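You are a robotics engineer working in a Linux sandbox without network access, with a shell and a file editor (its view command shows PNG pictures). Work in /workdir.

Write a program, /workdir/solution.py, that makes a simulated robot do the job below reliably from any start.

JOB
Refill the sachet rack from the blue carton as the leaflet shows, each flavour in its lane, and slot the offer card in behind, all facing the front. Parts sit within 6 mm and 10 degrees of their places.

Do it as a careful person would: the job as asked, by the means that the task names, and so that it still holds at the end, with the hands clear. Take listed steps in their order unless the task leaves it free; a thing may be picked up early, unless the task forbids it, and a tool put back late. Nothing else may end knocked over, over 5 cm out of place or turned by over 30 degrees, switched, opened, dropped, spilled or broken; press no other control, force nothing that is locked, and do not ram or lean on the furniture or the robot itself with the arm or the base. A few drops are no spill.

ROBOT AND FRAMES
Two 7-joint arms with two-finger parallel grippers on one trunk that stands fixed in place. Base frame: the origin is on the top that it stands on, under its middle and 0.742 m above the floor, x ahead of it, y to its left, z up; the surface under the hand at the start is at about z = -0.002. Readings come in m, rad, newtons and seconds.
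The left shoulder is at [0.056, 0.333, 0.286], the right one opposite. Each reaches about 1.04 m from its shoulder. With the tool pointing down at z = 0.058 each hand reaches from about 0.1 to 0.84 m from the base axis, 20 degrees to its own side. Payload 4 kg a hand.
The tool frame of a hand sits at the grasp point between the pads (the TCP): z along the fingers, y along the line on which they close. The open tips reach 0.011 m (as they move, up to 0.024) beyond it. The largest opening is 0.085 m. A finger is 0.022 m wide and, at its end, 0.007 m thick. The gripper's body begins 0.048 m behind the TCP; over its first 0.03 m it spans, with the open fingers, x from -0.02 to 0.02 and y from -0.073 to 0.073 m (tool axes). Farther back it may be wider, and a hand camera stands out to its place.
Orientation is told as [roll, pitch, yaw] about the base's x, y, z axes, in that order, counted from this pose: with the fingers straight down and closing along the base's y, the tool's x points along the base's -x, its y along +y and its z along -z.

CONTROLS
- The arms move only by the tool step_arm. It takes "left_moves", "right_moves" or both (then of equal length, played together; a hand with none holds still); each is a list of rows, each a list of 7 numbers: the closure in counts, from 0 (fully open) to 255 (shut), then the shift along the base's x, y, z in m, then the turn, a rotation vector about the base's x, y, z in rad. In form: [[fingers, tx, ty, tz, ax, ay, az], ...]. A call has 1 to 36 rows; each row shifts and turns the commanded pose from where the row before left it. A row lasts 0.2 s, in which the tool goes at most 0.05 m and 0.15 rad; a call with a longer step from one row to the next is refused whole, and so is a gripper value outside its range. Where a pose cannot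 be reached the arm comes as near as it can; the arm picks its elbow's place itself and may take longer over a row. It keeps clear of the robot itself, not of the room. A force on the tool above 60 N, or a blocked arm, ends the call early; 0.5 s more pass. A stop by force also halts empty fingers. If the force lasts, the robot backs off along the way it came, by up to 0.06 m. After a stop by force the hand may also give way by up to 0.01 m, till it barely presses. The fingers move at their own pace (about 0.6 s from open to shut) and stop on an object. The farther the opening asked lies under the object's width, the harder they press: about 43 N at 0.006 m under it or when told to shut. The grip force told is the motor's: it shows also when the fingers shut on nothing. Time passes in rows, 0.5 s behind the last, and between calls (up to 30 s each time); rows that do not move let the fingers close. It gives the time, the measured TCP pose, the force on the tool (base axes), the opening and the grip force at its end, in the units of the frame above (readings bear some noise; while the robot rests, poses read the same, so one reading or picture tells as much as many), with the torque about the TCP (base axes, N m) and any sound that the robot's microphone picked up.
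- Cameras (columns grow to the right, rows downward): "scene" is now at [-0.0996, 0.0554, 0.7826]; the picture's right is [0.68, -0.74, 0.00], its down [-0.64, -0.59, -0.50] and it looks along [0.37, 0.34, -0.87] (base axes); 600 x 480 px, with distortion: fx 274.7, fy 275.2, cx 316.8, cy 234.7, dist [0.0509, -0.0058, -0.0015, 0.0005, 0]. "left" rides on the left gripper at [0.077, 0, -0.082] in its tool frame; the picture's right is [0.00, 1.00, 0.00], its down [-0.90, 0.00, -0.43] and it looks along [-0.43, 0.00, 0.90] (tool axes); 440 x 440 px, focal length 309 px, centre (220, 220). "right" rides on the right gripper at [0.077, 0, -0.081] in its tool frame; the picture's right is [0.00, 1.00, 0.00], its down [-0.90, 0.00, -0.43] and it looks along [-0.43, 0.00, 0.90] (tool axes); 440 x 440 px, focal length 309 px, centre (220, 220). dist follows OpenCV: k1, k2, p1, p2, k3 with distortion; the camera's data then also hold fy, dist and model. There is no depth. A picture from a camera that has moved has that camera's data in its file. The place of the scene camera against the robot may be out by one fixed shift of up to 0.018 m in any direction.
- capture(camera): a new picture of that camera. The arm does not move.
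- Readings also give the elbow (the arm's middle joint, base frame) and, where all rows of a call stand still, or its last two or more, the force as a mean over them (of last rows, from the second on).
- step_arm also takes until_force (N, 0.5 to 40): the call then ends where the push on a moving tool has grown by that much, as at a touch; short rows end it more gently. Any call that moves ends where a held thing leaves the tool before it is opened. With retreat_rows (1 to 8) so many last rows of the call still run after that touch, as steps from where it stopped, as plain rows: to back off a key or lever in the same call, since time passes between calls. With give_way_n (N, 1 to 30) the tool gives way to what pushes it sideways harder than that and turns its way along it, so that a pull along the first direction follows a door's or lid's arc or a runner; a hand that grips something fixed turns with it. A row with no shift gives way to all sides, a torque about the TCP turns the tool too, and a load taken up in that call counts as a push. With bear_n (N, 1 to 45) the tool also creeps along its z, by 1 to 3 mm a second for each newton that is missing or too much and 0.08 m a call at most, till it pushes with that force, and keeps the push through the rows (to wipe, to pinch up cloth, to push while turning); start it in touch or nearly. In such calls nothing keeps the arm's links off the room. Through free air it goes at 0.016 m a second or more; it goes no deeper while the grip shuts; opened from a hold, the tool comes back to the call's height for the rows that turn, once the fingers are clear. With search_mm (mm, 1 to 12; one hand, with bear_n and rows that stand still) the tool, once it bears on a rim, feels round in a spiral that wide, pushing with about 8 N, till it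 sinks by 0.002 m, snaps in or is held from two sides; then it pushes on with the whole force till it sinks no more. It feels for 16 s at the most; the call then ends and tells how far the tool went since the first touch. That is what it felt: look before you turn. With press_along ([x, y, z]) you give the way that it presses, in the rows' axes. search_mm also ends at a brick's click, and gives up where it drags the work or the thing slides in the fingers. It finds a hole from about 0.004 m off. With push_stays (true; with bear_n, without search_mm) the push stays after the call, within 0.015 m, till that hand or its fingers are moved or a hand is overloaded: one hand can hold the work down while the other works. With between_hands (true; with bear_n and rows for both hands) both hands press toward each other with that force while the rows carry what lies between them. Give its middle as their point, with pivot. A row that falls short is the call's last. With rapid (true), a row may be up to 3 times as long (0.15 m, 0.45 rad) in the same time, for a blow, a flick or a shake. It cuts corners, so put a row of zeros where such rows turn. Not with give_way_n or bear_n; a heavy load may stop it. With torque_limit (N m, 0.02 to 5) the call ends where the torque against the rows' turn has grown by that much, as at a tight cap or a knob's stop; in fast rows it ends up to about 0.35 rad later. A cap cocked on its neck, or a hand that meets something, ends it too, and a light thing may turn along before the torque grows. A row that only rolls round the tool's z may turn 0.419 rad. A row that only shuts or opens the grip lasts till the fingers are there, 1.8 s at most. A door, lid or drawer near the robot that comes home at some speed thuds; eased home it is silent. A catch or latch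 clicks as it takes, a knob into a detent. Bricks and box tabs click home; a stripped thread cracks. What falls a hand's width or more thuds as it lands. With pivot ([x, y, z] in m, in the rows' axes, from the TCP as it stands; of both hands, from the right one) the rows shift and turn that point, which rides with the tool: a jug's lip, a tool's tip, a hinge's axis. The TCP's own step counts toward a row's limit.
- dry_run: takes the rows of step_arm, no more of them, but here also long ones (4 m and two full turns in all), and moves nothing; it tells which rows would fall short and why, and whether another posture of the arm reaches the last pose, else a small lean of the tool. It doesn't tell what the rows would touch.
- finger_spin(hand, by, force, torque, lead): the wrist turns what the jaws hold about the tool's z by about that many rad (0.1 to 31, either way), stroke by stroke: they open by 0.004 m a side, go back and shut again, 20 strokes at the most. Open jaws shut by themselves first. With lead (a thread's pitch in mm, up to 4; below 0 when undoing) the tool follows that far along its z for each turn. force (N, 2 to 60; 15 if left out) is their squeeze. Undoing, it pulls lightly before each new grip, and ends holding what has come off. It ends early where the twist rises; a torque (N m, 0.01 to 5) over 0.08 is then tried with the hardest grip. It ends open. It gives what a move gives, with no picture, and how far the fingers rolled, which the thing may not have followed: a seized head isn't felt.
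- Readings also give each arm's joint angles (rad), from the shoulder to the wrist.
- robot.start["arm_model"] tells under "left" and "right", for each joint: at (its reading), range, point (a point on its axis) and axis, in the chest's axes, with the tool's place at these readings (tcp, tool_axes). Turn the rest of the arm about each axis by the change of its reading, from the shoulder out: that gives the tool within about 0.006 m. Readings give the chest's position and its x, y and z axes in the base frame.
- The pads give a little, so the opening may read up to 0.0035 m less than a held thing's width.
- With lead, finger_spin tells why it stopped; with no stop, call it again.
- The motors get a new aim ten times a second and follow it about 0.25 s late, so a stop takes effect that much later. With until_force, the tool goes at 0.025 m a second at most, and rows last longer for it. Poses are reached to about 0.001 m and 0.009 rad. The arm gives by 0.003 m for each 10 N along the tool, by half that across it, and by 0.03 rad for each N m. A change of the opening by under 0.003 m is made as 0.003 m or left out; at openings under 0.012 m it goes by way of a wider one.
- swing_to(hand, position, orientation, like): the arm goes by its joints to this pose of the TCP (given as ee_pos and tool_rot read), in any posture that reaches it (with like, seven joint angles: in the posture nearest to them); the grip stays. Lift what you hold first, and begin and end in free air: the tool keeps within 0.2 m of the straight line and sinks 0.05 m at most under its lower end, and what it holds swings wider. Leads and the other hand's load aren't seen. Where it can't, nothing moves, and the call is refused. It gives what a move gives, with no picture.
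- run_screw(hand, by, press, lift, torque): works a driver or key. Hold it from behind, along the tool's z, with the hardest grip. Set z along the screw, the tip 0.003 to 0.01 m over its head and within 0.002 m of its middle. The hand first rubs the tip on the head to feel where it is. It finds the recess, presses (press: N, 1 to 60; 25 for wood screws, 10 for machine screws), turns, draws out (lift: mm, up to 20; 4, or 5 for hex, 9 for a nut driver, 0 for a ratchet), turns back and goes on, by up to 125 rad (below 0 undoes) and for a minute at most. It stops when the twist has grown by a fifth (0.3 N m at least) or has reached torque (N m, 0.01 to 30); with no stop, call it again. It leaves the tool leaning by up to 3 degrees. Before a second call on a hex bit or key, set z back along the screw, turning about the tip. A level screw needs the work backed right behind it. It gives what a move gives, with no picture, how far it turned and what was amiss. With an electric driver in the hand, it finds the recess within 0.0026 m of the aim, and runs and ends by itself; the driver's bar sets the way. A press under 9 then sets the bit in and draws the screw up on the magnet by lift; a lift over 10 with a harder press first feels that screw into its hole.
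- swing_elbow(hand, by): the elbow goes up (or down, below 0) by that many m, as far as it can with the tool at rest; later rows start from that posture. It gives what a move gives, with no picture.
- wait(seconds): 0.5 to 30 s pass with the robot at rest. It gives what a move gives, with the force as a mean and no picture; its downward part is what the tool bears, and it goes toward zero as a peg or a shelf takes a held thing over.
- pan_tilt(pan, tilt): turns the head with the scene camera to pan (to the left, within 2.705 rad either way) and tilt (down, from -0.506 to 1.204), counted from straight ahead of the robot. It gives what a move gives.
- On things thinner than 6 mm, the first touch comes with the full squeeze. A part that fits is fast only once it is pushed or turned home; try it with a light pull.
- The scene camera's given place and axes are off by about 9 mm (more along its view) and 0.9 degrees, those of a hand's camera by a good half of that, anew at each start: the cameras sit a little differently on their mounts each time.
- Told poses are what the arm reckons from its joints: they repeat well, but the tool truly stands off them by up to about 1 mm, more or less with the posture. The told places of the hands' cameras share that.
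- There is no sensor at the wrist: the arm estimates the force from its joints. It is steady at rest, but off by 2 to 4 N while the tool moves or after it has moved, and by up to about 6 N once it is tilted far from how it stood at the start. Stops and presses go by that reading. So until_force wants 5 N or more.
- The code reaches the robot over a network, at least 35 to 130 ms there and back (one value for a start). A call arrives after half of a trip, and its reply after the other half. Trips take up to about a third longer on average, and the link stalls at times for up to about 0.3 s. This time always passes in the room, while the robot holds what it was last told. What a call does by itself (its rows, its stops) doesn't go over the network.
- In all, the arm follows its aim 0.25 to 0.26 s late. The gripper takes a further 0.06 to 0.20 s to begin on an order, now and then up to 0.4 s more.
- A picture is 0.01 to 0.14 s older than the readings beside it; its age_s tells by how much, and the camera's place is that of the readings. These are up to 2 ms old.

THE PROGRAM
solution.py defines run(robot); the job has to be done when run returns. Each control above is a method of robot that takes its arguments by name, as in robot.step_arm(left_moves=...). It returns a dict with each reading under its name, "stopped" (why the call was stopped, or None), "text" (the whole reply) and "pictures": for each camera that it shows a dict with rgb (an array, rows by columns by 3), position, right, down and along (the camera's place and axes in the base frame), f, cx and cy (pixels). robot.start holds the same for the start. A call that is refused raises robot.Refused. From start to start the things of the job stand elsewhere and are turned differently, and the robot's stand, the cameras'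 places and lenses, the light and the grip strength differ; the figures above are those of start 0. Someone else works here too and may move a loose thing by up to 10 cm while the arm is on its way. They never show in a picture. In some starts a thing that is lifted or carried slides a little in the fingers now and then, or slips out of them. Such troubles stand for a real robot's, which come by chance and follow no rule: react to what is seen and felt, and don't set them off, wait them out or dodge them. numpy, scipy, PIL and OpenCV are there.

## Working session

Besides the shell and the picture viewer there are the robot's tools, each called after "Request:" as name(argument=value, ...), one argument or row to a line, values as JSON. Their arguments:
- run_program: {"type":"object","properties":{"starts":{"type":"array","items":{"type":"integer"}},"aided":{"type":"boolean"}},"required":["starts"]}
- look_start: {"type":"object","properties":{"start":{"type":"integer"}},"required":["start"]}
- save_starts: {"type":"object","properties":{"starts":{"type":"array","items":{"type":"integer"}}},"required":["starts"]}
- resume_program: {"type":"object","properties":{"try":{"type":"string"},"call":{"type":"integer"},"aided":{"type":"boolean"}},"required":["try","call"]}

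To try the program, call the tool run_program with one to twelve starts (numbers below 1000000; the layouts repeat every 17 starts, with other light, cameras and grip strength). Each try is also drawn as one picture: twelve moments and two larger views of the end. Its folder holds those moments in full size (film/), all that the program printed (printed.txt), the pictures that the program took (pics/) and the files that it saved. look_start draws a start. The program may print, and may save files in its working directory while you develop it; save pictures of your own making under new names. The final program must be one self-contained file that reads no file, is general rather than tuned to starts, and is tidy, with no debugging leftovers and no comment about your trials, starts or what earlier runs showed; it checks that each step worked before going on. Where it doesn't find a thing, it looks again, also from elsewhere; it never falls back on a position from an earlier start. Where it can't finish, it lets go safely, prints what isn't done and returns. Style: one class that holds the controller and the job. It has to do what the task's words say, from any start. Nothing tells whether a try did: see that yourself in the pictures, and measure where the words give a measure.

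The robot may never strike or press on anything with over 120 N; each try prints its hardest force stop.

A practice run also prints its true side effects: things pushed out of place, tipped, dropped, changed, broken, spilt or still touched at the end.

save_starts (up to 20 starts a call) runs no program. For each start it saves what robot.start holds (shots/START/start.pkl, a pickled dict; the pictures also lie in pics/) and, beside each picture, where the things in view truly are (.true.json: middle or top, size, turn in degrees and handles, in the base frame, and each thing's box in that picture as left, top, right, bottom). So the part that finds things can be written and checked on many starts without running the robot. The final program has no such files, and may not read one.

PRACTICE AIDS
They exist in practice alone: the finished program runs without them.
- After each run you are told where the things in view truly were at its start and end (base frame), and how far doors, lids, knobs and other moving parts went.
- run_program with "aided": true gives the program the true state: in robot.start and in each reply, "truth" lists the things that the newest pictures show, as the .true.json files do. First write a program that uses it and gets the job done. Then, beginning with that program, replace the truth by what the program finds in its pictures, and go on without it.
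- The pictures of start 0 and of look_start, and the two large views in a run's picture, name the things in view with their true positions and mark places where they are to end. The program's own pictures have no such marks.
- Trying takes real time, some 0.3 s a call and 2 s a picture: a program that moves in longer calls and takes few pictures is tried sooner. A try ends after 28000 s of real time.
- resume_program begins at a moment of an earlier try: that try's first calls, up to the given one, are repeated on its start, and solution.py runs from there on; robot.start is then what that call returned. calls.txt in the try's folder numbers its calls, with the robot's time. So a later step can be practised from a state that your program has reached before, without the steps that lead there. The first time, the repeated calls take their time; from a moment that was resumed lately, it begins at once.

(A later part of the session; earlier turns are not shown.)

```bash
cd /workdir && cat src/6_job.py | grep -v '# DEV$'
```

```text
    # ------------------------------------------------------------ handling

    def best_grip(self, kind, stations):
        """The top pinch, leaning as little as it can, with which the arm reaches all the stations."""
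        usual = stations[0][:3, 0] @ self.things["rack"][:3, 0] > 0
        options = []
        for lean, reverse in product(span(0.42, 15), (False, True)):
            grip = (HALF_TURN if reverse == usual else np.eye(4)) @ top_grip(kind, lean)
            margin = min(self.reach_margin(pose @ grip) for pose in stations)
            options.append((abs(lean) + 0.3 * reverse - 30 * min(margin, 0.012), grip))
        for cost, grip in sorted(options, key=lambda option: option[0])[:16]:
            if self.can_follow(*[pose @ grip for pose in stations]):
                return grip
        raise RuntimeError("no grip reaches both the item and its place")

    def carry_route(self, start, target):
        """An item's way from where it is: up, to a place with a view of the rack, then to above its own."""
        rack, kind = self.things["rack"], self.wanted(target)
        from_carton = target != CARD_PLACE and apply(inv(rack), start[:3, 3])[0] < -0.16
        in_the_way = [other for other in self.standing if other in SLOTS or not from_carton or other.y == target.y
                      and other.x < target.x]
        top = max([self.counter + 0.127] + [self.seat(other)[2, 3] + SACHET[1, 2] for other in in_the_way])
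        outlook = shift(-0.02, 0.015) if target == CARD_PLACE else shift(-0.178, target.y)
        level = top + 0.003 + headroom(kind) + shape(kind)[1, 2]
        return [at_height(pose, level) for pose in (start, rack @ outlook, self.seat(target))]

    def close_on(self, pose, width, hand="left"):
        """Close in on a tool pose, stopping at a touch, and close the jaws; tells whether they hold something."""
        self.move(pose, hand=hand, step=0.01, until_force=TOUCH_FORCE)
        if norm((self.tool(hand) - pose)[:3, 3]) > 0.008:
            return False
        self.set_jaws(width, hand)
        return self.grips(hand)

    def take(self, kind, pose, grip, width):
        """Pinch an item with the left hand, or draw back if that fails; tells whether it is held."""
        self.last_known = pose
        if self.close_on(pose @ grip, width):
            self.held = Item(kind, inv(self.aim["left"]) @ pose)
        else:
            self.let_go()
        return self.held is not None

    def still_held(self):
        if self.held:
            self.last_known = self.aim["left"] @ self.held.offset
        if not self.grips():
            self.held = None
        return self.held is not None

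    def let_go(self, hand="left"):
        """Open just enough and draw back: straight up, or along the fingers where they lean far."""
        self.set_jaws(np.clip(1.3 * self.reading[f"{hand}_gripper_width"] + 0.008, 0.02, FULLY_OPEN), hand)
        here = self.aim[hand]
        self.still_held()
        upright = hand == "left" and here[2, 2] < -0.88
        self.move(self.drawn_in(shift(z=0.07) @ here) if upright else here @ BEFORE, hand=hand, step=0.02)

    def pick(self, source, target):
        """Draw an item out of its socket with a grip that suits the target."""
        kind = self.standing[source].kind
        for found_anew in (False, True):
            stands = self.pose_in(source)
            route = self.carry_route(stands, target)
            grip = self.best_grip(kind, [route[0], stands, *route, self.seat(target)])
            self.jaws["left"] = JAWS_CLEAR
            self.travel(shift(z=0.1) @ stands @ grip)
            if self.still_there(source.thing, self.look()) or found_anew:
                break
            self.locate(source.thing, self.things[source.thing])
        del self.standing[source]
        if self.take(kind, stands, grip, 0.0 if kind == "card" else JAWS_ON_FACES):
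            self.move(shift(z=source.depth + 0.005) @ stands @ grip, step=0.015)

    def stand_in(self, target, offsets):
        """Lower the held item into its place and let go; off a rim, it tries the next of the offsets."""
        kind, in_tool = self.held
        foot = [0, 0, shape(kind)[0, 2]]
        for x, y in offsets:
            goal = self.seat(target) @ shift(x, y)
            self.move(shift(z=target.depth + headroom(kind)) @ goal @ inv(in_tool), step=0.02)
            if not self.still_held():
                break
            way = apply(goal, foot) - apply(self.tool() @ in_tool, foot) - [0, 0, 0.002]
            self.move(shift(*way) @ self.aim["left"], step=0.005, until_force=TOUCH_FORCE)
            short = (self.tool() @ in_tool - goal)[2, 3]
            if self.still_held() and short < min(headroom(kind) + 0.012, target.depth - 0.004):
                self.let_go()
                self.standing[target] = Item(kind, np.eye(4))
                return True
        return False

    def carry_to(self, target):
        """Bring the held item to just above its place, seeing on the way that the rack has stayed."""
        grip = inv(self.held.offset)
        lifted, outlook, _ = self.carry_route(self.aim["left"] @ self.held.offset, target)
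        self.move(lifted @ grip, outlook @ grip, step=0.03)
        self.unwind()
        if self.still_held() and not self.still_there("rack", self.look()):
            self.follow_rack()
        above = shift(z=target.depth + headroom(self.wanted(target))) @ self.seat(target) @ grip
        if self.still_held():
            self.move(self.drawn_in(at_height(above, self.aim["left"][2, 3])), step=0.03)
        return self.still_held() and self.move(above, step=0.01, until_force=2 * TOUCH_FORCE)

    def deliver(self, target):
        """Tells whether the held item went into its place. After a first miss the rack is looked at again."""
        offsets = CARD_OFFSETS if target == CARD_PLACE else SACHET_OFFSETS
        return any(self.still_held() and self.carry_to(target) and self.stand_in(target, tries)
                   for tries in (offsets[:1], offsets))

    def set_down(self, hand="left"):
        """Lower whatever the hand holds till it rests on something, and let go."""
        if self.grips(hand):
            self.move(at_height(self.aim[hand], self.counter + 0.03), hand=hand, step=0.005, until_force=TOUCH_FORCE)
            self.let_go(hand)

    # ------------------------------------------------------------ getting back what slipped

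    def stray_grips(self, pose, least_room):
        """Grips that reach a sachet at this pose with the hand clear of all else, best first."""
        rack = self.things["rack"]
        obstacles = (self.slim_solids() + [(rack, COUNTER), (rack, WALL)]
                     + [(self.seat(pocket), POCKET_WALLS) for pocket in POCKETS])
        options = []
        for grips, opening, closing in STRAY_GRIPS:
            grips = grips[clearance(grips, opening, [(np.eye(4), SACHET)]) > 0.003]
            tools = pose @ grips
            room = np.minimum(clearance(tools, opening, obstacles), clearance(tools @ BEFORE, opening, obstacles))
            caution = clearance(tools, opening, [(rack, LEAFLET_ZONE), (rack, CARD_ZONE)])
            reach = np.array([self.reach_margin(tool) for tool in tools])
            off_middle = norm((grips @ shift(z=fingertip(closing) - 0.008))[:, ::2, 3] / SACHET[1, ::2], axis=1)
            costs = (tools[:, 2, 2] + 0.2 * grips[:, 2, 2] + 0.5 * off_middle ** 2 - 10 * (opening - closing)
                     - 150 * np.minimum(room, 0.005) - 20 * np.minimum(reach, 0.02) - 10 * np.minimum(caution, 0))
            usable = (room > least_room) & (reach > 0)
            options += [(cost, grip, opening, closing) for cost, grip in zip(costs[usable], grips[usable])]
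        return [option[1:] for option in sorted(options, key=lambda option: option[0])]

    def freeing_slide(self, pose):
        """The shift and turn along the counter, and not off it, that make most room to grip a flat sachet."""
        solids, middle = self.solids(), shift(*pose[:3, 3])
        stands = solids + [(shift(*self.shoulder["left"]), box(0.03, 0.03, 0)), (self.things["rack"], LEAFLET_ZONE)]
        footing = [apply(place, grid(*grown(corners, 0.015).T)) for place, corners in stands + [(middle, box(0, 0, 0))]]
        amounts = grid(span(0.06, 13), span(0.06, 13), [0], [0], [0], span(1.2, 9))
        slides = middle @ nudges(amounts) @ inv(middle)
        ends = slides @ pose
        downward = EDGE_GRIPS[np.argsort((pose @ EDGE_GRIPS)[:, 2, 2])[:8]]
        for_hand = np.max([clearance(ends @ grip, FULLY_OPEN, solids) for grip in downward], axis=0)
        room = np.min([for_hand] + [gaps(ends, SACHET, *solid) for solid in solids], axis=0)
        room[Delaunay(np.vstack(footing)[:, :2]).find_simplex(ends[:, :2, 3]) < 0] = -FAR
        return slides[np.argmax(np.minimum(room, 0.015) - abs(amounts) @ (0.05, 0.05, 0, 0, 0, 0.003))]

    def drag_clear(self, pose):
        """Slide a sachet that lies flat against something into the open, under the fingertips."""
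        slide = self.freeing_slide(pose)
        presses = pinches((shift(*pose[:3, 3]) @ turn(z=spin) @ turn(y=lean) @ DOWN
                           for spin, lean in product(ALL_ROUND, (0, 0.2, 0.4))), JAWS_CLEAR)
        room = clearance(presses, JAWS_CLEAR, self.solids())
        reach = [min(self.reach_margin(press), self.reach_margin(slide @ press), 0.02) for press in presses]
        press = presses[np.argmax(2 * np.minimum(room, 0.01) + reach - 0.03 * presses[:, 2, 2])]
        self.jaws["left"] = JAWS_CLEAR
        self.travel(shift(z=0.2) @ press)
        self.move(press, until_force=TOUCH_FORCE)
        if norm((self.tool() - press)[:3, 3]) < 0.015:
            self.move(slide @ self.aim["left"], step=0.004, bear_n=6.0, press_along=[0, 0, -1])
        self.rise(0.25)

    def pick_up(self, flavour, pose):
        """Take a stray sachet however it lies and lift it clear; tells whether it is held."""
        lies_flat = pose[2, 3] < self.counter + 0.018
        if lies_flat:
            pose = at_height(pose, self.counter + 0.0095) @ turn(*np.cross([0, pose[2, 1], 0], pose[2, :3]))
        grips = self.stray_grips(pose, 0.002 if lies_flat else -0.007)
        if lies_flat and not grips:
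            self.drag_clear(pose)
            return False
        for grip, opening, closing in grips[:60]:
            before = pose @ grip @ BEFORE
            overhead = self.drawn_in(upright(before, (*before[:2, 3], self.counter + 0.35)))
            if self.can_follow(overhead, before, pose @ grip):
                break
        else:
            raise RuntimeError(f"a {flavour} sachet lies where the hand cannot take it")
        self.jaws["left"] = opening
        self.travel(overhead)
        if self.move(before, until_force=TOUCH_FORCE) and self.take(flavour, pose, grip, closing):
            self.move(self.drawn_in(shift(z=0.14) @ pose @ grip) if lies_flat else shift(z=0.02) @ before, step=0.01)
        self.move(overhead, step=0.02)
        return self.still_held()

    def helping_grip(self, left_grips):
        """A grip for the right hand that keeps clear of each of the left's and that both arms reach."""
        left_hand = [(grip, part) for grip, width in zip(left_grips, (self.jaws["left"], JAWS_ON_FACES))
                     for part in WRIST + gripper_boxes(width + 0.005)]
        grips = FACE_GRIPS[clearance(FACE_GRIPS, JAWS_WIDE, [(np.eye(4), SACHET)]) > 0.01]
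        room = np.min([clearance(grips, width, left_hand) for width in (JAWS_ON_FACES, JAWS_WIDE)], axis=0)
        in_line = np.max([abs(grips[:, :3, 2] @ grip[:3, 2]) for grip in left_grips], axis=0)
        off_middle = norm((grips @ shift(z=0.012))[:, :3, 3], axis=1)
        costs = in_line + 20 * off_middle - 100 * np.minimum(room, 0.015)
        for grip in grips[[i for i in np.argsort(costs) if room[i] > 0.003 and in_line[i] < 0.9][:30]]:
            meetings = [meeting_pose(left_grip, grip) for left_grip in left_grips]
            if (self.can_follow(*[meeting @ grip for meeting in meetings], hand="right")
                    and all(self.can_follow(upright(meeting @ own, WAITING), meeting @ own @ BEFORE, meeting @ own)
                            for meeting, own in zip(meetings, left_grips))):
                return grip
        raise RuntimeError("the hands cannot pass the sachet between them")

    def change_grip(self, new_grip):
        """Let the right hand hold the sachet while the left takes it anew."""
        kind, old_grip = self.held.kind, inv(self.held.offset)
        right_grip = self.helping_grip([old_grip, new_grip])
        first, second = meeting_pose(old_grip, right_grip), meeting_pose(new_grip, right_grip)
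        self.jaws["right"] = JAWS_WIDE
        self.move(first @ right_grip @ BEFORE, hand="right")
        self.move(upright(first @ old_grip, WAITING))
        self.unwind()
        self.move(first @ old_grip @ BEFORE, first @ old_grip)
        if self.still_held() and self.close_on(first @ right_grip, JAWS_ON_FACES, "right"):
            self.let_go()
            self.move(upright(self.aim["left"], WAITING))
            self.move(second @ right_grip, hand="right")
            second = self.aim["right"] @ inv(right_grip)
            self.jaws["left"] = JAWS_WIDE
            self.travel(upright(second @ new_grip, WAITING))
            self.move(second @ new_grip @ BEFORE)
            self.take(kind, second, new_grip, JAWS_ON_FACES)
        if self.still_held():
            self.let_go("right")
        self.move(upright(self.aim["left"], WAITING))
        self.park_right_arm()
        self.set_down("right")

    def retrieve(self, flavour, target):
        """Find a sachet that got away. Note it if it stands in a socket, or else get hold of its top."""
        pose = self.last_known = self.find_stray(flavour)
        for socket, facing in product(SLOTS + POCKETS, FACINGS):
            seat = self.seat(socket) @ facing
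            top_off = apply(inv(seat) @ pose, [0, 0, 0.05]) - [0, 0, 0.05]
            if socket not in self.standing and norm(top_off) < 0.015 and norm(turn_between(seat, pose)) < 0.2:
                self.standing[socket] = Item(flavour, facing)
                return
        if gaps(pose[None], SACHET, self.things["rack"], CARD_ZONE)[0] < 0:
            self.find_card()
        if self.pick_up(flavour, pose):
            seat = self.seat(target)
            stations = [self.things["rack"] @ shift(-0.18, target.y, 0.3), shift(z=0.16) @ seat, seat]
            grip = inv(self.held.offset)
            by_the_top = abs(grip[1, 1]) > 0.9 and grip[2, 2] < -0.9 and grip[2, 3] > 0.04
            if not (by_the_top and self.can_follow(*[station @ grip for station in stations])):
                self.change_grip(self.best_grip(flavour, stations))
            if self.still_held() and self.held.offset[2, 2] < -0.9:
                self.move(stations[0] @ inv(self.held.offset))
            else:
                self.set_down()

    # ------------------------------------------------------------ the job

    def wanted(self, target):
        return "card" if target == CARD_PLACE else self.lanes[target.x]

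    def is_done(self, socket):
        item = self.standing.get(socket) if socket.thing == "rack" else None
        return item is not None and item.kind == self.wanted(socket) and item.offset[0, 0] > np.cos(0.1)

    def source_of(self, kind):
        """Where to take the next item from: a misplaced one first, then those that need the most room."""
        sources = [socket for socket, item in self.standing.items() if item.kind == kind and not self.is_done(socket)]
        if not sources:
            raise RuntimeError(f"there is no {kind} to take")
        return min(sources, key=lambda socket: (socket.thing != "rack", self.standing[socket].offset[0, 0] > 0,
                                                -norm(self.seat(socket)[:3, 3] - self.shoulder["left"])))

    def confirm(self, target, strayed):
        """Look whether the item just let go stands in its place, and strike it off if it does not."""
        kind = self.wanted(target)
        if kind == "card":
            self.read_card(target, self.views_round(self.seat(target) @ shift(z=CARD[0, 2])))
        elif not self.sachet_stands(target, kind, check_print=strayed):
            del self.standing[target]
        return target in self.standing

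    def fill(self, target):
        """Get the right item into one place of the rack, going after it if it gets away."""
        kind = self.wanted(target)
        self.jaws["left"] = FULLY_OPEN
        if kind == "card":
            self.find_card()
        stock = self.count(kind)
        for _ in range(8):
            strayed = self.count(kind) < stock
            if not strayed:
                self.pick(self.source_of(kind), target)
            elif kind != "card":
                self.retrieve(kind, target)
            elif not self.confirm(target, strayed):
                self.find_card()
            if self.deliver(target):
                self.confirm(target, strayed)
            self.set_down()
            self.jaws["left"] = FULLY_OPEN
            if self.is_done(target):
                return
        raise RuntimeError(f"{describe(target)} does not stay in its place")

    def run(self):
        targets = POCKETS + [CARD_PLACE]
        try:
            self.park_right_arm()
            self.survey()
            for target in targets:
                self.fill(target)
        except (RuntimeError, ValueError, self.robot.Refused) as trouble:
            print(f"Giving up: {trouble}.")
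        with suppress(self.robot.Refused):
            self.set_down()
            self.rise(0.35)
        for target in targets:
            if not self.is_done(target):
                print(f"Not done: {describe(target)}.")


def run(robot):
    RackFiller(robot).run()
```

Request:
run_program(
  starts=[59,60,61,62,63,64,65,1066,2067,3068,4069,5070],
)

```text
start 59: the program ran to its end; ended at 377 s after 205 calls; force stops 0; side effects: none; picture: runs/044_start59/film.png
truly, at the start (base frame, m): sachet rack middle [0.326, 0.389, 0.056], turned -152.0 degrees; corn cracker sachet middle [0.397, 0.732, 0.06], turned -127.0 degrees; lime biscuit sachet middle [0.345, 0.664, 0.06], turned -127.0 degrees; sea salt cracker sachet middle [0.429, 0.708, 0.06], turned 53.0 degrees; lime biscuit sachet middle [0.461, 0.684, 0.06], turned -127.0 degrees; corn cracker sachet middle [0.409, 0.615, 0.06], turned 53.0 degrees; sea salt cracker sachet middle [0.441, 0.591, 0.06], turned -127.0 degrees; sea salt cracker sachet middle [0.525, 0.635, 0.06], turned -127.0 degrees; corn cracker sachet middle [0.473, 0.567, 0.06], turned -127.0 degrees; lime biscuit sachet middle [0.556, 0.611, 0.06], turned 53.0 degrees; offer card middle [0.14, 0.148, 0.101], turned -137.0 degrees; plum cracker sachet middle [0.377, 0.639, 0.06], turned -127.0 degrees; sachet rack leaflet middle [0.567, 0.142, 0.127], turned -147.0 degrees; plum cracker sachet middle [0.493, 0.66, 0.06], turned -127.0 degrees; blue refill carton middle [0.451, 0.637, 0.026], turned -127.0 degrees; card holder middle [0.138, 0.15, 0.01], turned -137.0 degrees
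truly, at the end (base frame, m): sachet rack middle [0.326, 0.389, 0.056], turned -152.0 degrees; corn cracker sachet middle [0.32, 0.401, 0.106], turned -152.0 degrees; lime biscuit sachet middle [0.374, 0.481, 0.086], turned -151.0 degrees; sea salt cracker sachet middle [0.266, 0.319, 0.126], turned -152.0 degrees; lime biscuit sachet middle [0.396, 0.442, 0.106], turned -152.0 degrees; corn cracker sachet middle [0.343, 0.359, 0.126], turned -152.0 degrees; sea salt cracker sachet middle [0.222, 0.398, 0.086], turned -152.0 degrees; sea salt cracker sachet middle [0.244, 0.359, 0.106], turned -152.0 degrees; corn cracker sachet middle [0.299, 0.44, 0.086], turned -152.0 degrees; lime biscuit sachet middle [0.419, 0.401, 0.126], turned -152.0 degrees; offer card middle [0.361, 0.325, 0.165], turned -152.0 degrees; sachet rack leaflet middle [0.567, 0.142, 0.127], turned -147.0 degrees; plum cracker sachet middle [0.377, 0.639, 0.06], turned -127.0 degrees

start 60: the program ran to its end; ended at 381 s after 208 calls; force stops 0; side effects: none; picture: runs/044_start60/film.png
truly, at the start (base frame, m): sachet rack middle [0.267, 0.464, 0.059], turned -133.0 degrees; corn cracker sachet middle [0.369, 0.791, 0.063], turned -126.0 degrees; lime biscuit sachet middle [0.318, 0.721, 0.063], turned -126.0 degrees; sea salt cracker sachet middle [0.401, 0.767, 0.063], turned 54.0 degrees; lime biscuit sachet middle [0.433, 0.743, 0.063], turned -126.0 degrees; corn cracker sachet middle [0.382, 0.674, 0.063], turned 54.0 degrees; sea salt cracker sachet middle [0.415, 0.65, 0.063], turned -126.0 degrees; sea salt cracker sachet middle [0.498, 0.696, 0.063], turned -126.0 degrees; corn cracker sachet middle [0.447, 0.627, 0.063], turned -126.0 degrees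; lime biscuit sachet middle [0.53, 0.672, 0.063], turned 54.0 degrees; offer card middle [0.116, 0.233, 0.104], turned -124.0 degrees; sachet rack leaflet middle [0.575, 0.245, 0.13], turned -128.0 degrees; plum cracker sachet middle [0.35, 0.698, 0.063], turned -126.0 degrees; card holder middle [0.115, 0.234, 0.013], turned -124.0 degrees; blue refill carton middle [0.424, 0.697, 0.029], turned -126.0 degrees; plum cracker sachet middle [0.466, 0.72, 0.063], turned -126.0 degrees
truly, at the end (base frame, m): sachet rack middle [0.267, 0.464, 0.059], turned -133.0 degrees; corn cracker sachet middle [0.258, 0.472, 0.109], turned -133.0 degrees; lime biscuit sachet middle [0.284, 0.565, 0.089], turned -133.0 degrees; sea salt cracker sachet middle [0.231, 0.378, 0.129], turned -133.0 degrees; lime biscuit sachet middle [0.317, 0.534, 0.109], turned -133.0 degrees; corn cracker sachet middle [0.29, 0.441, 0.129], turned -133.0 degrees; sea salt cracker sachet middle [0.165, 0.439, 0.089], turned -133.0 degrees; sea salt cracker sachet middle [0.197, 0.409, 0.109], turned -133.0 degrees; corn cracker sachet middle [0.224, 0.503, 0.089], turned -133.0 degrees; lime biscuit sachet middle [0.352, 0.504, 0.129], turned -133.0 degrees; offer card middle [0.324, 0.412, 0.168], turned -133.0 degrees; plum cracker sachet middle [0.35, 0.698, 0.063], turned -126.0 degrees; sachet rack leaflet middle [0.575, 0.245, 0.13], turned -128.0 degrees; card holder middle [0.113, 0.235, 0.013], turned -124.0 degrees

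start 61: the program ran to its end; ended at 373 s after 207 calls; force stops 0; side effects: none; picture: runs/044_start61/film.png
truly, at the start (base frame, m): sachet rack middle [0.429, 0.332, 0.06], turned -155.0 degrees; corn cracker sachet middle [0.584, 0.634, 0.064], turned -147.0 degrees; lime biscuit sachet middle [0.512, 0.587, 0.064], turned -147.0 degrees; sea salt cracker sachet middle [0.606, 0.601, 0.064], turned 33.0 degrees; lime biscuit sachet middle [0.628, 0.567, 0.064], turned -147.0 degrees; corn cracker sachet middle [0.556, 0.52, 0.064], turned 33.0 degrees; sea salt cracker sachet middle [0.578, 0.487, 0.064], turned -147.0 degrees; sea salt cracker sachet middle [0.672, 0.5, 0.064], turned -147.0 degrees; corn cracker sachet middle [0.6, 0.453, 0.064], turned -147.0 degrees; lime biscuit sachet middle [0.694, 0.467, 0.064], turned 33.0 degrees; offer card middle [0.123, 0.207, 0.105], turned -142.0 degrees; sachet rack leaflet middle [0.601, 0.112, 0.132], turned -129.0 degrees; card holder middle [0.122, 0.209, 0.014], turned -142.0 degrees
truly, at the end (base frame, m): sachet rack middle [0.429, 0.332, 0.06], turned -155.0 degrees; corn cracker sachet middle [0.423, 0.344, 0.11], turned -155.0 degrees; lime biscuit sachet middle [0.482, 0.421, 0.09], turned -155.0 degrees; sea salt cracker sachet middle [0.365, 0.265, 0.131], turned -155.0 degrees; lime biscuit sachet middle [0.501, 0.381, 0.11], turned -155.0 degrees; corn cracker sachet middle [0.445, 0.302, 0.131], turned -155.0 degrees; sea salt cracker sachet middle [0.324, 0.347, 0.09], turned -155.0 degrees; sea salt cracker sachet middle [0.344, 0.306, 0.11], turned -155.0 degrees; corn cracker sachet middle [0.404, 0.384, 0.09], turned -154.0 degrees; lime biscuit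 sachet middle [0.524, 0.34, 0.131], turned -155.0 degrees; offer card middle [0.461, 0.264, 0.169], turned -155.0 degrees; sachet rack leaflet middle [0.601, 0.112, 0.132], turned -129.0 degrees; plum cracker sachet middle [0.534, 0.554, 0.064], turned -147.0 degrees; plum cracker sachet middle [0.65, 0.534, 0.064], turned -147.0 degrees; blue refill carton middle [0.603, 0.527, 0.03], turned -147.0 degrees

start 62: the program ran to its end; ended at 367 s after 204 calls; force stops 0; side effects: none; picture: runs/044_start62/film.png
truly, at the start (base frame, m): sachet rack middle [0.358, 0.355, 0.053], turned -139.0 degrees; corn cracker sachet middle [0.486, 0.667, 0.058], turned -141.0 degrees; lime biscuit sachet middle [0.419, 0.613, 0.058], turned -141.0 degrees; sea salt cracker sachet middle [0.511, 0.636, 0.058], turned 39.0 degrees; lime biscuit sachet middle [0.537, 0.605, 0.058], turned -141.0 degrees; corn cracker sachet middle [0.47, 0.551, 0.058], turned 39.0 degrees; sea salt cracker sachet middle [0.495, 0.52, 0.058], turned -141.0 degrees; sea salt cracker sachet middle [0.587, 0.543, 0.058], turned -141.0 degrees; corn cracker sachet middle [0.52, 0.489, 0.058], turned -141.0 degrees; lime biscuit sachet middle [0.612, 0.512, 0.058], turned 39.0 degrees; offer card middle [0.091, 0.17, 0.098], turned -160.0 degrees; sachet rack leaflet middle [0.466, 0.054, 0.125], turned -128.0 degrees; plum cracker sachet middle [0.445, 0.582, 0.058], turned -141.0 degrees; plum cracker sachet middle [0.562, 0.574, 0.058], turned -141.0 degrees; blue refill carton middle [0.516, 0.562, 0.023], turned -141.0 degrees; card holder middle [0.09, 0.172, 0.007], turned -160.0 degrees
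truly, at the end (base frame, m): sachet rack middle [0.358, 0.355, 0.053], turned -139.0 degrees; corn cracker sachet middle [0.349, 0.365, 0.104], turned -139.0 degrees; lime biscuit sachet middle [0.386, 0.455, 0.084], turned -139.0 degrees; sea salt cracker sachet middle [0.313, 0.273, 0.124], turned -139.0 degrees; lime biscuit sachet middle [0.414, 0.421, 0.104], turned -139.0 degrees; corn cracker sachet middle [0.38, 0.331, 0.124], turned -139.0 degrees; sea salt cracker sachet middle [0.253, 0.341, 0.084], turned -139.0 degrees; sea salt cracker sachet middle [0.283, 0.308, 0.104], turned -139.0 degrees; corn cracker sachet middle [0.319, 0.398, 0.084], turned -139.0 degrees; lime biscuit sachet middle [0.446, 0.388, 0.124], turned -139.0 degrees; offer card middle [0.406, 0.298, 0.162], turned -139.0 degrees; sachet rack leaflet middle [0.466, 0.054, 0.125], turned -128.0 degrees; plum cracker sachet middle [0.445, 0.582, 0.058], turned -141.0 degrees; plum cracker sachet middle [0.562, 0.574, 0.058], turned -141.0 degrees; blue refill carton middle [0.516, 0.562, 0.023], turned -141.0 degrees

start 63: the program ran to its end; ended at 363 s after 208 calls; force stops 0; side effects: none; picture: runs/044_start63/film.png
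truly, at the start (base frame, m): sachet rack middle [0.336, 0.339, 0.06], turned -134.0 degrees; corn cracker sachet middle [0.558, 0.612, 0.065], turned -147.0 degrees; lime biscuit sachet middle [0.486, 0.565, 0.065], turned -147.0 degrees; sea salt cracker sachet middle [0.58, 0.578, 0.065], turned 33.0 degrees; lime biscuit sachet middle [0.602, 0.545, 0.065], turned -147.0 degrees; corn cracker sachet middle [0.53, 0.498, 0.065], turned 33.0 degrees; sea salt cracker sachet middle [0.552, 0.465, 0.065], turned -147.0 degrees; sea salt cracker sachet middle [0.645, 0.478, 0.065], turned -147.0 degrees; corn cracker sachet middle [0.573, 0.431, 0.065], turned -147.0 degrees; lime biscuit sachet middle [0.667, 0.444, 0.065], turned 33.0 degrees; offer card middle [0.075, 0.177, 0.105], turned -145.0 degrees; plum cracker sachet middle [0.508, 0.532, 0.065], turned -147.0 degrees; blue refill carton middle [0.577, 0.505, 0.03], turned -147.0 degrees; sachet rack leaflet middle [0.598, 0.077, 0.132], turned -153.0 degrees; plum cracker sachet middle [0.624, 0.511, 0.065], turned -147.0 degrees; card holder middle [0.073, 0.179, 0.014], turned -145.0 degrees
truly, at the end (base frame, m): sachet rack middle [0.336, 0.339, 0.06], turned -134.0 degrees; corn cracker sachet middle [0.327, 0.347, 0.111], turned -134.0 degrees; lime biscuit sachet middle [0.354, 0.441, 0.091], turned -134.0 degrees; sea salt cracker sachet middle [0.301, 0.254, 0.131], turned -134.0 degrees; lime biscuit sachet middle [0.387, 0.41, 0.111], turned -134.0 degrees; corn cracker sachet middle [0.363, 0.317, 0.131], turned -134.0 degrees; sea salt cracker sachet middle [0.234, 0.315, 0.091], turned -134.0 degrees; sea salt cracker sachet middle [0.266, 0.284, 0.111], turned -134.0 degrees;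 corn cracker sachet middle [0.294, 0.378, 0.091], turned -134.0 degrees; lime biscuit sachet middle [0.422, 0.38, 0.131], turned -134.0 degrees; offer card middle [0.391, 0.287, 0.169], turned -134.0 degrees; plum cracker sachet middle [0.508, 0.532, 0.065], turned -147.0 degrees; sachet rack leaflet middle [0.598, 0.077, 0.132], turned -153.0 degrees; blue refill carton middle [0.577, 0.505, 0.03], turned -147.0 degrees; plum cracker sachet middle [0.624, 0.511, 0.065], turned -147.0 degrees

start 64: the program ran to its end; ended at 404 s after 234 calls; force stops 0; side effects: none; picture: runs/044_start64/film.png
truly, at the start (base frame, m): sachet rack middle [0.394, 0.296, 0.055], turned -139.0 degrees; corn cracker sachet middle [0.567, 0.601, 0.059], turned -147.0 degrees; lime biscuit sachet middle [0.495, 0.554, 0.059], turned -147.0 degrees; sea salt cracker sachet middle [0.589, 0.568, 0.059], turned 33.0 degrees; lime biscuit sachet middle [0.61, 0.534, 0.059], turned -147.0 degrees; corn cracker sachet middle [0.538, 0.487, 0.059], turned 33.0 degrees; sea salt cracker sachet middle [0.56, 0.454, 0.059], turned -147.0 degrees; sea salt cracker sachet middle [0.654, 0.467, 0.059], turned -147.0 degrees; corn cracker sachet middle [0.582, 0.42, 0.059], turned -147.0 degrees; lime biscuit sachet middle [0.676, 0.434, 0.059], turned 33.0 degrees; offer card middle [0.136, 0.183, 0.1], turned -158.0 degrees; sachet rack leaflet middle [0.555, 0.076, 0.126], turned -147.0 degrees; plum cracker sachet middle [0.517, 0.521, 0.059], turned -147.0 degrees; blue refill carton middle [0.585, 0.494, 0.025], turned -147.0 degrees; plum cracker sachet middle [0.632, 0.501, 0.059], turned -147.0 degrees; card holder middle [0.136, 0.184, 0.009], turned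 -158.0 degrees
truly, at the end (base frame, m): sachet rack middle [0.394, 0.296, 0.055], turned -139.0 degrees; corn cracker sachet middle [0.384, 0.306, 0.105], turned -139.0 degrees; lime biscuit sachet middle [0.421, 0.397, 0.085], turned -138.0 degrees; sea salt cracker sachet middle [0.35, 0.214, 0.125], turned -139.0 degrees; lime biscuit sachet middle [0.45, 0.364, 0.105], turned -139.0 degrees; corn cracker sachet middle [0.415, 0.27, 0.125], turned -139.0 degrees; sea salt cracker sachet middle [0.287, 0.282, 0.085], turned -139.0 degrees; sea salt cracker sachet middle [0.319, 0.248, 0.105], turned -138.0 degrees; corn cracker sachet middle [0.354, 0.338, 0.085], turned -138.0 degrees; lime biscuit sachet middle [0.481, 0.33, 0.125], turned -139.0 degrees; offer card middle [0.445, 0.239, 0.164], turned -139.0 degrees; sachet rack leaflet middle [0.555, 0.076, 0.126], turned -147.0 degrees; plum cracker sachet middle [0.517, 0.521, 0.059], turned -147.0 degrees; plum cracker sachet middle [0.632, 0.501, 0.059], turned -147.0 degrees; blue refill carton middle [0.585, 0.494, 0.025], turned -147.0 degrees

start 65: the program ran to its end; ended at 369 s after 209 calls; force stops 0; side effects: none; picture: runs/044_start65/film.png
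truly, at the start (base frame, m): sachet rack middle [0.362, 0.332, 0.056], turned -143.0 degrees; corn cracker sachet middle [0.511, 0.667, 0.06], turned -140.0 degrees; lime biscuit sachet middle [0.445, 0.612, 0.06], turned -140.0 degrees; sea salt cracker sachet middle [0.537, 0.636, 0.06], turned 40.0 degrees; lime biscuit sachet middle [0.562, 0.606, 0.06], turned -140.0 degrees; corn cracker sachet middle [0.496, 0.55, 0.06], turned 40.0 degrees; sea salt cracker sachet middle [0.522, 0.52, 0.06], turned -140.0 degrees; sea salt cracker sachet middle [0.614, 0.544, 0.06], turned -140.0 degrees; corn cracker sachet middle [0.548, 0.489, 0.06], turned -140.0 degrees; lime biscuit sachet middle [0.639, 0.513, 0.06], turned 40.0 degrees; offer card middle [0.085, 0.16, 0.101], turned -171.0 degrees; plum cracker sachet middle [0.471, 0.581, 0.06], turned -140.0 degrees; plum cracker sachet middle [0.588, 0.575, 0.06], turned -140.0 degrees; blue refill carton middle [0.542, 0.563, 0.026], turned -140.0 degrees; sachet rack leaflet middle [0.583, 0.116, 0.127], turned -135.0 degrees
truly, at the end (base frame, m): sachet rack middle [0.362, 0.332, 0.056], turned -143.0 degrees; corn cracker sachet middle [0.353, 0.342, 0.106], turned -143.0 degrees; lime biscuit sachet middle [0.396, 0.43, 0.086], turned -143.0 degrees; sea salt cracker sachet middle [0.313, 0.254, 0.126], turned -143.0 degrees; lime biscuit sachet middle [0.422, 0.395, 0.106], turned -143.0 degrees; corn cracker sachet middle [0.382, 0.307, 0.126], turned -143.0 degrees; sea salt cracker sachet middle [0.257, 0.325, 0.086], turned -143.0 degrees; sea salt cracker sachet middle [0.283, 0.29, 0.106], turned -143.0 degrees; corn cracker sachet middle [0.327, 0.378, 0.086], turned -143.0 degrees; lime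 biscuit sachet middle [0.451, 0.359, 0.126], turned -143.0 degrees; offer card middle [0.405, 0.274, 0.165], turned -143.0 degrees; sachet rack leaflet middle [0.583, 0.116, 0.127], turned -135.0 degrees; plum cracker sachet middle [0.471, 0.581, 0.06], turned -140.0 degrees

start 1066: the program ran to its end; ended at 383 s after 208 calls; force stops 0; side effects: none; picture: runs/044_start1066/film.png
truly, at the start (base frame, m): sachet rack middle [0.336, 0.339, 0.06], turned -134.0 degrees; corn cracker sachet middle [0.559, 0.612, 0.065], turned -147.0 degrees; lime biscuit sachet middle [0.486, 0.565, 0.065], turned -147.0 degrees; sea salt cracker sachet middle [0.58, 0.578, 0.065], turned 33.0 degrees; lime biscuit sachet middle [0.602, 0.545, 0.065], turned -147.0 degrees; corn cracker sachet middle [0.53, 0.498, 0.065], turned 33.0 degrees; sea salt cracker sachet middle [0.552, 0.464, 0.065], turned -147.0 degrees; sea salt cracker sachet middle [0.646, 0.478, 0.065], turned -147.0 degrees; corn cracker sachet middle [0.573, 0.431, 0.065], turned -147.0 degrees; lime biscuit sachet middle [0.667, 0.444, 0.065], turned 33.0 degrees; offer card middle [0.075, 0.177, 0.105], turned -145.0 degrees; sachet rack leaflet middle [0.598, 0.077, 0.132], turned -153.0 degrees; plum cracker sachet middle [0.508, 0.532, 0.065], turned -147.0 degrees; plum cracker sachet middle [0.624, 0.511, 0.065], turned -147.0 degrees; blue refill carton middle [0.577, 0.505, 0.03], turned -147.0 degrees; card holder middle [0.073, 0.179, 0.014], turned -145.0 degrees
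truly, at the end (base frame, m): sachet rack middle [0.336, 0.339, 0.06], turned -134.0 degrees; corn cracker sachet middle [0.326, 0.347, 0.111], turned -134.0 degrees; lime biscuit sachet middle [0.354, 0.441, 0.091], turned -134.0 degrees; sea salt cracker sachet middle [0.299, 0.255, 0.131], turned -134.0 degrees; lime biscuit sachet middle [0.385, 0.41, 0.111], turned -134.0 degrees; corn cracker sachet middle [0.36, 0.318, 0.131], turned -134.0 degrees; sea salt cracker sachet middle [0.233, 0.315, 0.091], turned -134.0 degrees; sea salt cracker sachet middle [0.266, 0.286, 0.111], turned -134.0 degrees; corn cracker sachet middle [0.293, 0.378, 0.091], turned -134.0 degrees; lime biscuit sachet middle [0.422, 0.379, 0.131], turned -134.0 degrees; offer card middle [0.389, 0.287, 0.169], turned -134.0 degrees; plum cracker sachet middle [0.508, 0.532, 0.065], turned -147.0 degrees; sachet rack leaflet middle [0.598, 0.077, 0.132], turned -153.0 degrees; blue refill carton middle [0.577, 0.505, 0.03], turned -147.0 degrees; plum cracker sachet middle [0.624, 0.511, 0.065], turned -147.0 degrees

start 2067: the program ran to its end; ended at 379 s after 204 calls; force stops 0; side effects: none; picture: runs/044_start2067/film.png
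truly, at the start (base frame, m): sachet rack middle [0.429, 0.331, 0.06], turned -155.0 degrees; corn cracker sachet middle [0.585, 0.634, 0.064], turned -147.0 degrees; lime biscuit sachet middle [0.513, 0.587, 0.064], turned -147.0 degrees; sea salt cracker sachet middle [0.606, 0.601, 0.064], turned 33.0 degrees; lime biscuit sachet middle [0.628, 0.567, 0.064], turned -147.0 degrees; corn cracker sachet middle [0.556, 0.52, 0.064], turned 33.0 degrees; sea salt cracker sachet middle [0.578, 0.487, 0.064], turned -147.0 degrees; sea salt cracker sachet middle [0.672, 0.5, 0.064], turned -147.0 degrees; corn cracker sachet middle [0.6, 0.453, 0.064], turned -147.0 degrees; lime biscuit sachet middle [0.694, 0.467, 0.064], turned 33.0 degrees; offer card middle [0.123, 0.207, 0.105], turned -142.0 degrees; plum cracker sachet middle [0.534, 0.554, 0.064], turned -147.0 degrees; sachet rack leaflet middle [0.601, 0.111, 0.132], turned -129.0 degrees; plum cracker sachet middle [0.65, 0.534, 0.064], turned -147.0 degrees; blue refill carton middle [0.603, 0.527, 0.03], turned -147.0 degrees; card holder middle [0.122, 0.209, 0.014], turned -142.0 degrees
truly, at the end (base frame, m): sachet rack middle [0.429, 0.331, 0.06], turned -155.0 degrees; corn cracker sachet middle [0.423, 0.344, 0.11], turned -155.0 degrees; lime biscuit sachet middle [0.482, 0.42, 0.09], turned -155.0 degrees; sea salt cracker sachet middle [0.366, 0.266, 0.13], turned -155.0 degrees; lime biscuit sachet middle [0.503, 0.379, 0.111], turned -155.0 degrees; corn cracker sachet middle [0.446, 0.301, 0.131], turned -155.0 degrees; sea salt cracker sachet middle [0.324, 0.346, 0.09], turned -155.0 degrees; sea salt cracker sachet middle [0.345, 0.306, 0.111], turned -155.0 degrees; corn cracker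 sachet middle [0.405, 0.383, 0.09], turned -155.0 degrees; lime biscuit sachet middle [0.523, 0.339, 0.131], turned -155.0 degrees; offer card middle [0.461, 0.262, 0.169], turned -155.0 degrees; sachet rack leaflet middle [0.601, 0.111, 0.132], turned -129.0 degrees; plum cracker sachet middle [0.534, 0.554, 0.064], turned -147.0 degrees; plum cracker sachet middle [0.65, 0.534, 0.064], turned -147.0 degrees; blue refill carton middle [0.603, 0.527, 0.03], turned -147.0 degrees

start 3068: the program ran to its end; ended at 386 s after 205 calls; force stops 0; side effects: none; picture: runs/044_start3068/film.png
truly, at the start (base frame, m): sachet rack middle [0.326, 0.389, 0.056], turned -152.0 degrees; corn cracker sachet middle [0.397, 0.732, 0.06], turned -127.0 degrees; lime biscuit sachet middle [0.345, 0.664, 0.06], turned -127.0 degrees; sea salt cracker sachet middle [0.429, 0.708, 0.06], turned 53.0 degrees; lime biscuit sachet middle [0.461, 0.684, 0.06], turned -127.0 degrees; corn cracker sachet middle [0.409, 0.615, 0.06], turned 53.0 degrees; sea salt cracker sachet middle [0.441, 0.591, 0.06], turned -127.0 degrees; sea salt cracker sachet middle [0.525, 0.635, 0.06], turned -127.0 degrees; corn cracker sachet middle [0.473, 0.567, 0.06], turned -127.0 degrees; lime biscuit sachet middle [0.556, 0.611, 0.06], turned 53.0 degrees; offer card middle [0.14, 0.148, 0.101], turned -137.0 degrees; sachet rack leaflet middle [0.567, 0.142, 0.127], turned -147.0 degrees; plum cracker sachet middle [0.377, 0.639, 0.06], turned -127.0 degrees; plum cracker sachet middle [0.493, 0.66, 0.06], turned -127.0 degrees; card holder middle [0.138, 0.15, 0.01], turned -137.0 degrees; blue refill carton middle [0.451, 0.637, 0.026], turned -127.0 degrees
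truly, at the end (base frame, m): sachet rack middle [0.326, 0.389, 0.056], turned -152.0 degrees; corn cracker sachet middle [0.319, 0.4, 0.106], turned -152.0 degrees; lime biscuit sachet middle [0.374, 0.482, 0.086], turned -152.0 degrees; sea salt cracker sachet middle [0.267, 0.319, 0.126], turned -152.0 degrees; lime biscuit sachet middle [0.395, 0.442, 0.106], turned -152.0 degrees; corn cracker sachet middle [0.343, 0.362, 0.126], turned -152.0 degrees; sea salt cracker sachet middle [0.222, 0.398, 0.086], turned -152.0 degrees; sea salt cracker sachet middle [0.244, 0.359, 0.106], turned -152.0 degrees; corn cracker sachet middle [0.298, 0.44, 0.086], turned -152.0 degrees; lime biscuit sachet middle [0.421, 0.401, 0.126], turned -152.0 degrees; offer card middle [0.361, 0.325, 0.165], turned -152.0 degrees; sachet rack leaflet middle [0.567, 0.142, 0.127], turned -147.0 degrees; plum cracker sachet middle [0.377, 0.639, 0.06], turned -127.0 degrees

start 4069: the program ran to its end; ended at 369 s after 205 calls; force stops 0; side effects: none; picture: runs/044_start4069/film.png
truly, at the start (base frame, m): sachet rack middle [0.326, 0.354, 0.053], turned -136.0 degrees; corn cracker sachet middle [0.446, 0.677, 0.058], turned -137.0 degrees; lime biscuit sachet middle [0.382, 0.619, 0.058], turned -137.0 degrees; sea salt cracker sachet middle [0.473, 0.648, 0.058], turned 43.0 degrees; lime biscuit sachet middle [0.5, 0.618, 0.058], turned -137.0 degrees; corn cracker sachet middle [0.437, 0.56, 0.058], turned 43.0 degrees; sea salt cracker sachet middle [0.464, 0.531, 0.058], turned -137.0 degrees; sea salt cracker sachet middle [0.554, 0.56, 0.058], turned -137.0 degrees; corn cracker sachet middle [0.491, 0.501, 0.058], turned -137.0 degrees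; lime biscuit sachet middle [0.581, 0.53, 0.058], turned 43.0 degrees; offer card middle [0.116, 0.168, 0.098], turned -123.0 degrees; sachet rack leaflet middle [0.557, 0.136, 0.125], turned -125.0 degrees; plum cracker sachet middle [0.41, 0.589, 0.058], turned -137.0 degrees; plum cracker sachet middle [0.527, 0.589, 0.058], turned -137.0 degrees; blue refill carton middle [0.482, 0.574, 0.023], turned -137.0 degrees; card holder middle [0.114, 0.169, 0.007], turned -123.0 degrees
truly, at the end (base frame, m): sachet rack middle [0.326, 0.354, 0.053], turned -136.0 degrees; corn cracker sachet middle [0.315, 0.362, 0.104], turned -136.0 degrees; lime biscuit sachet middle [0.347, 0.456, 0.084], turned -136.0 degrees; sea salt cracker sachet middle [0.286, 0.27, 0.124], turned -136.0 degrees; lime biscuit sachet middle [0.378, 0.425, 0.104], turned -136.0 degrees; corn cracker sachet middle [0.348, 0.331, 0.124], turned -136.0 degrees; sea salt cracker sachet middle [0.223, 0.335, 0.084], turned -136.0 degrees; sea salt cracker sachet middle [0.254, 0.302, 0.104], turned -136.0 degrees; corn cracker sachet middle [0.286, 0.396, 0.084], turned -135.0 degrees; lime biscuit sachet middle [0.41, 0.392, 0.124], turned -136.0 degrees; offer card middle [0.376, 0.302, 0.162], turned -136.0 degrees; sachet rack leaflet middle [0.557, 0.136, 0.125], turned -125.0 degrees; plum cracker sachet middle [0.41, 0.589, 0.058], turned -137.0 degrees; plum cracker sachet middle [0.527, 0.589, 0.058], turned -137.0 degrees; blue refill carton middle [0.482, 0.574, 0.023], turned -137.0 degrees

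start 5070: the program ran to its end; ended at 376 s after 214 calls; force stops 0; side effects: none; picture: runs/044_start5070/film.png
truly, at the start (base frame, m): sachet rack middle [0.322, 0.37, 0.055], turned -131.0 degrees; corn cracker sachet middle [0.497, 0.66, 0.059], turned -140.0 degrees; lime biscuit sachet middle [0.431, 0.605, 0.059], turned -140.0 degrees; sea salt cracker sachet middle [0.522, 0.629, 0.059], turned 40.0 degrees; lime biscuit sachet middle [0.548, 0.599, 0.059], turned -140.0 degrees; corn cracker sachet middle [0.482, 0.544, 0.059], turned 40.0 degrees; sea salt cracker sachet middle [0.507, 0.513, 0.059], turned -140.0 degrees; sea salt cracker sachet middle [0.599, 0.537, 0.059], turned -140.0 degrees; corn cracker sachet middle [0.533, 0.482, 0.059], turned -140.0 degrees; lime biscuit sachet middle [0.625, 0.506, 0.059], turned 40.0 degrees; offer card middle [0.079, 0.193, 0.1], turned -149.0 degrees; sachet rack leaflet middle [0.515, 0.065, 0.126], turned -149.0 degrees; plum cracker sachet middle [0.456, 0.574, 0.059], turned -140.0 degrees; plum cracker sachet middle [0.573, 0.568, 0.059], turned -140.0 degrees; blue refill carton middle [0.528, 0.556, 0.025], turned -140.0 degrees; card holder middle [0.078, 0.195, 0.009], turned -149.0 degrees
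truly, at the end (base frame, m): sachet rack middle [0.322, 0.37, 0.055], turned -131.0 degrees; corn cracker sachet middle [0.311, 0.379, 0.105], turned -131.0 degrees; lime biscuit sachet middle [0.335, 0.473, 0.085], turned -131.0 degrees; sea salt cracker sachet middle [0.289, 0.282, 0.125], turned -131.0 degrees; lime biscuit sachet middle [0.369, 0.444, 0.105], turned -131.0 degrees; corn cracker sachet middle [0.346, 0.349, 0.125], turned -131.0 degrees; sea salt cracker sachet middle [0.219, 0.342, 0.085], turned -131.0 degrees; sea salt cracker sachet middle [0.253, 0.313, 0.105], turned -131.0 degrees; corn cracker sachet middle [0.277, 0.408, 0.085], turned -131.0 degrees; lime biscuit sachet middle [0.405, 0.414, 0.125], turned -131.0 degrees; offer card middle [0.376, 0.322, 0.164], turned -131.0 degrees; plum cracker sachet middle [0.456, 0.574, 0.059], turned -140.0 degrees; sachet rack leaflet middle [0.515, 0.065, 0.126], turned -149.0 degrees; blue refill carton middle [0.528, 0.556, 0.025], turned -140.0 degrees; plum cracker sachet middle [0.573, 0.568, 0.059], turned -140.0 degrees
```

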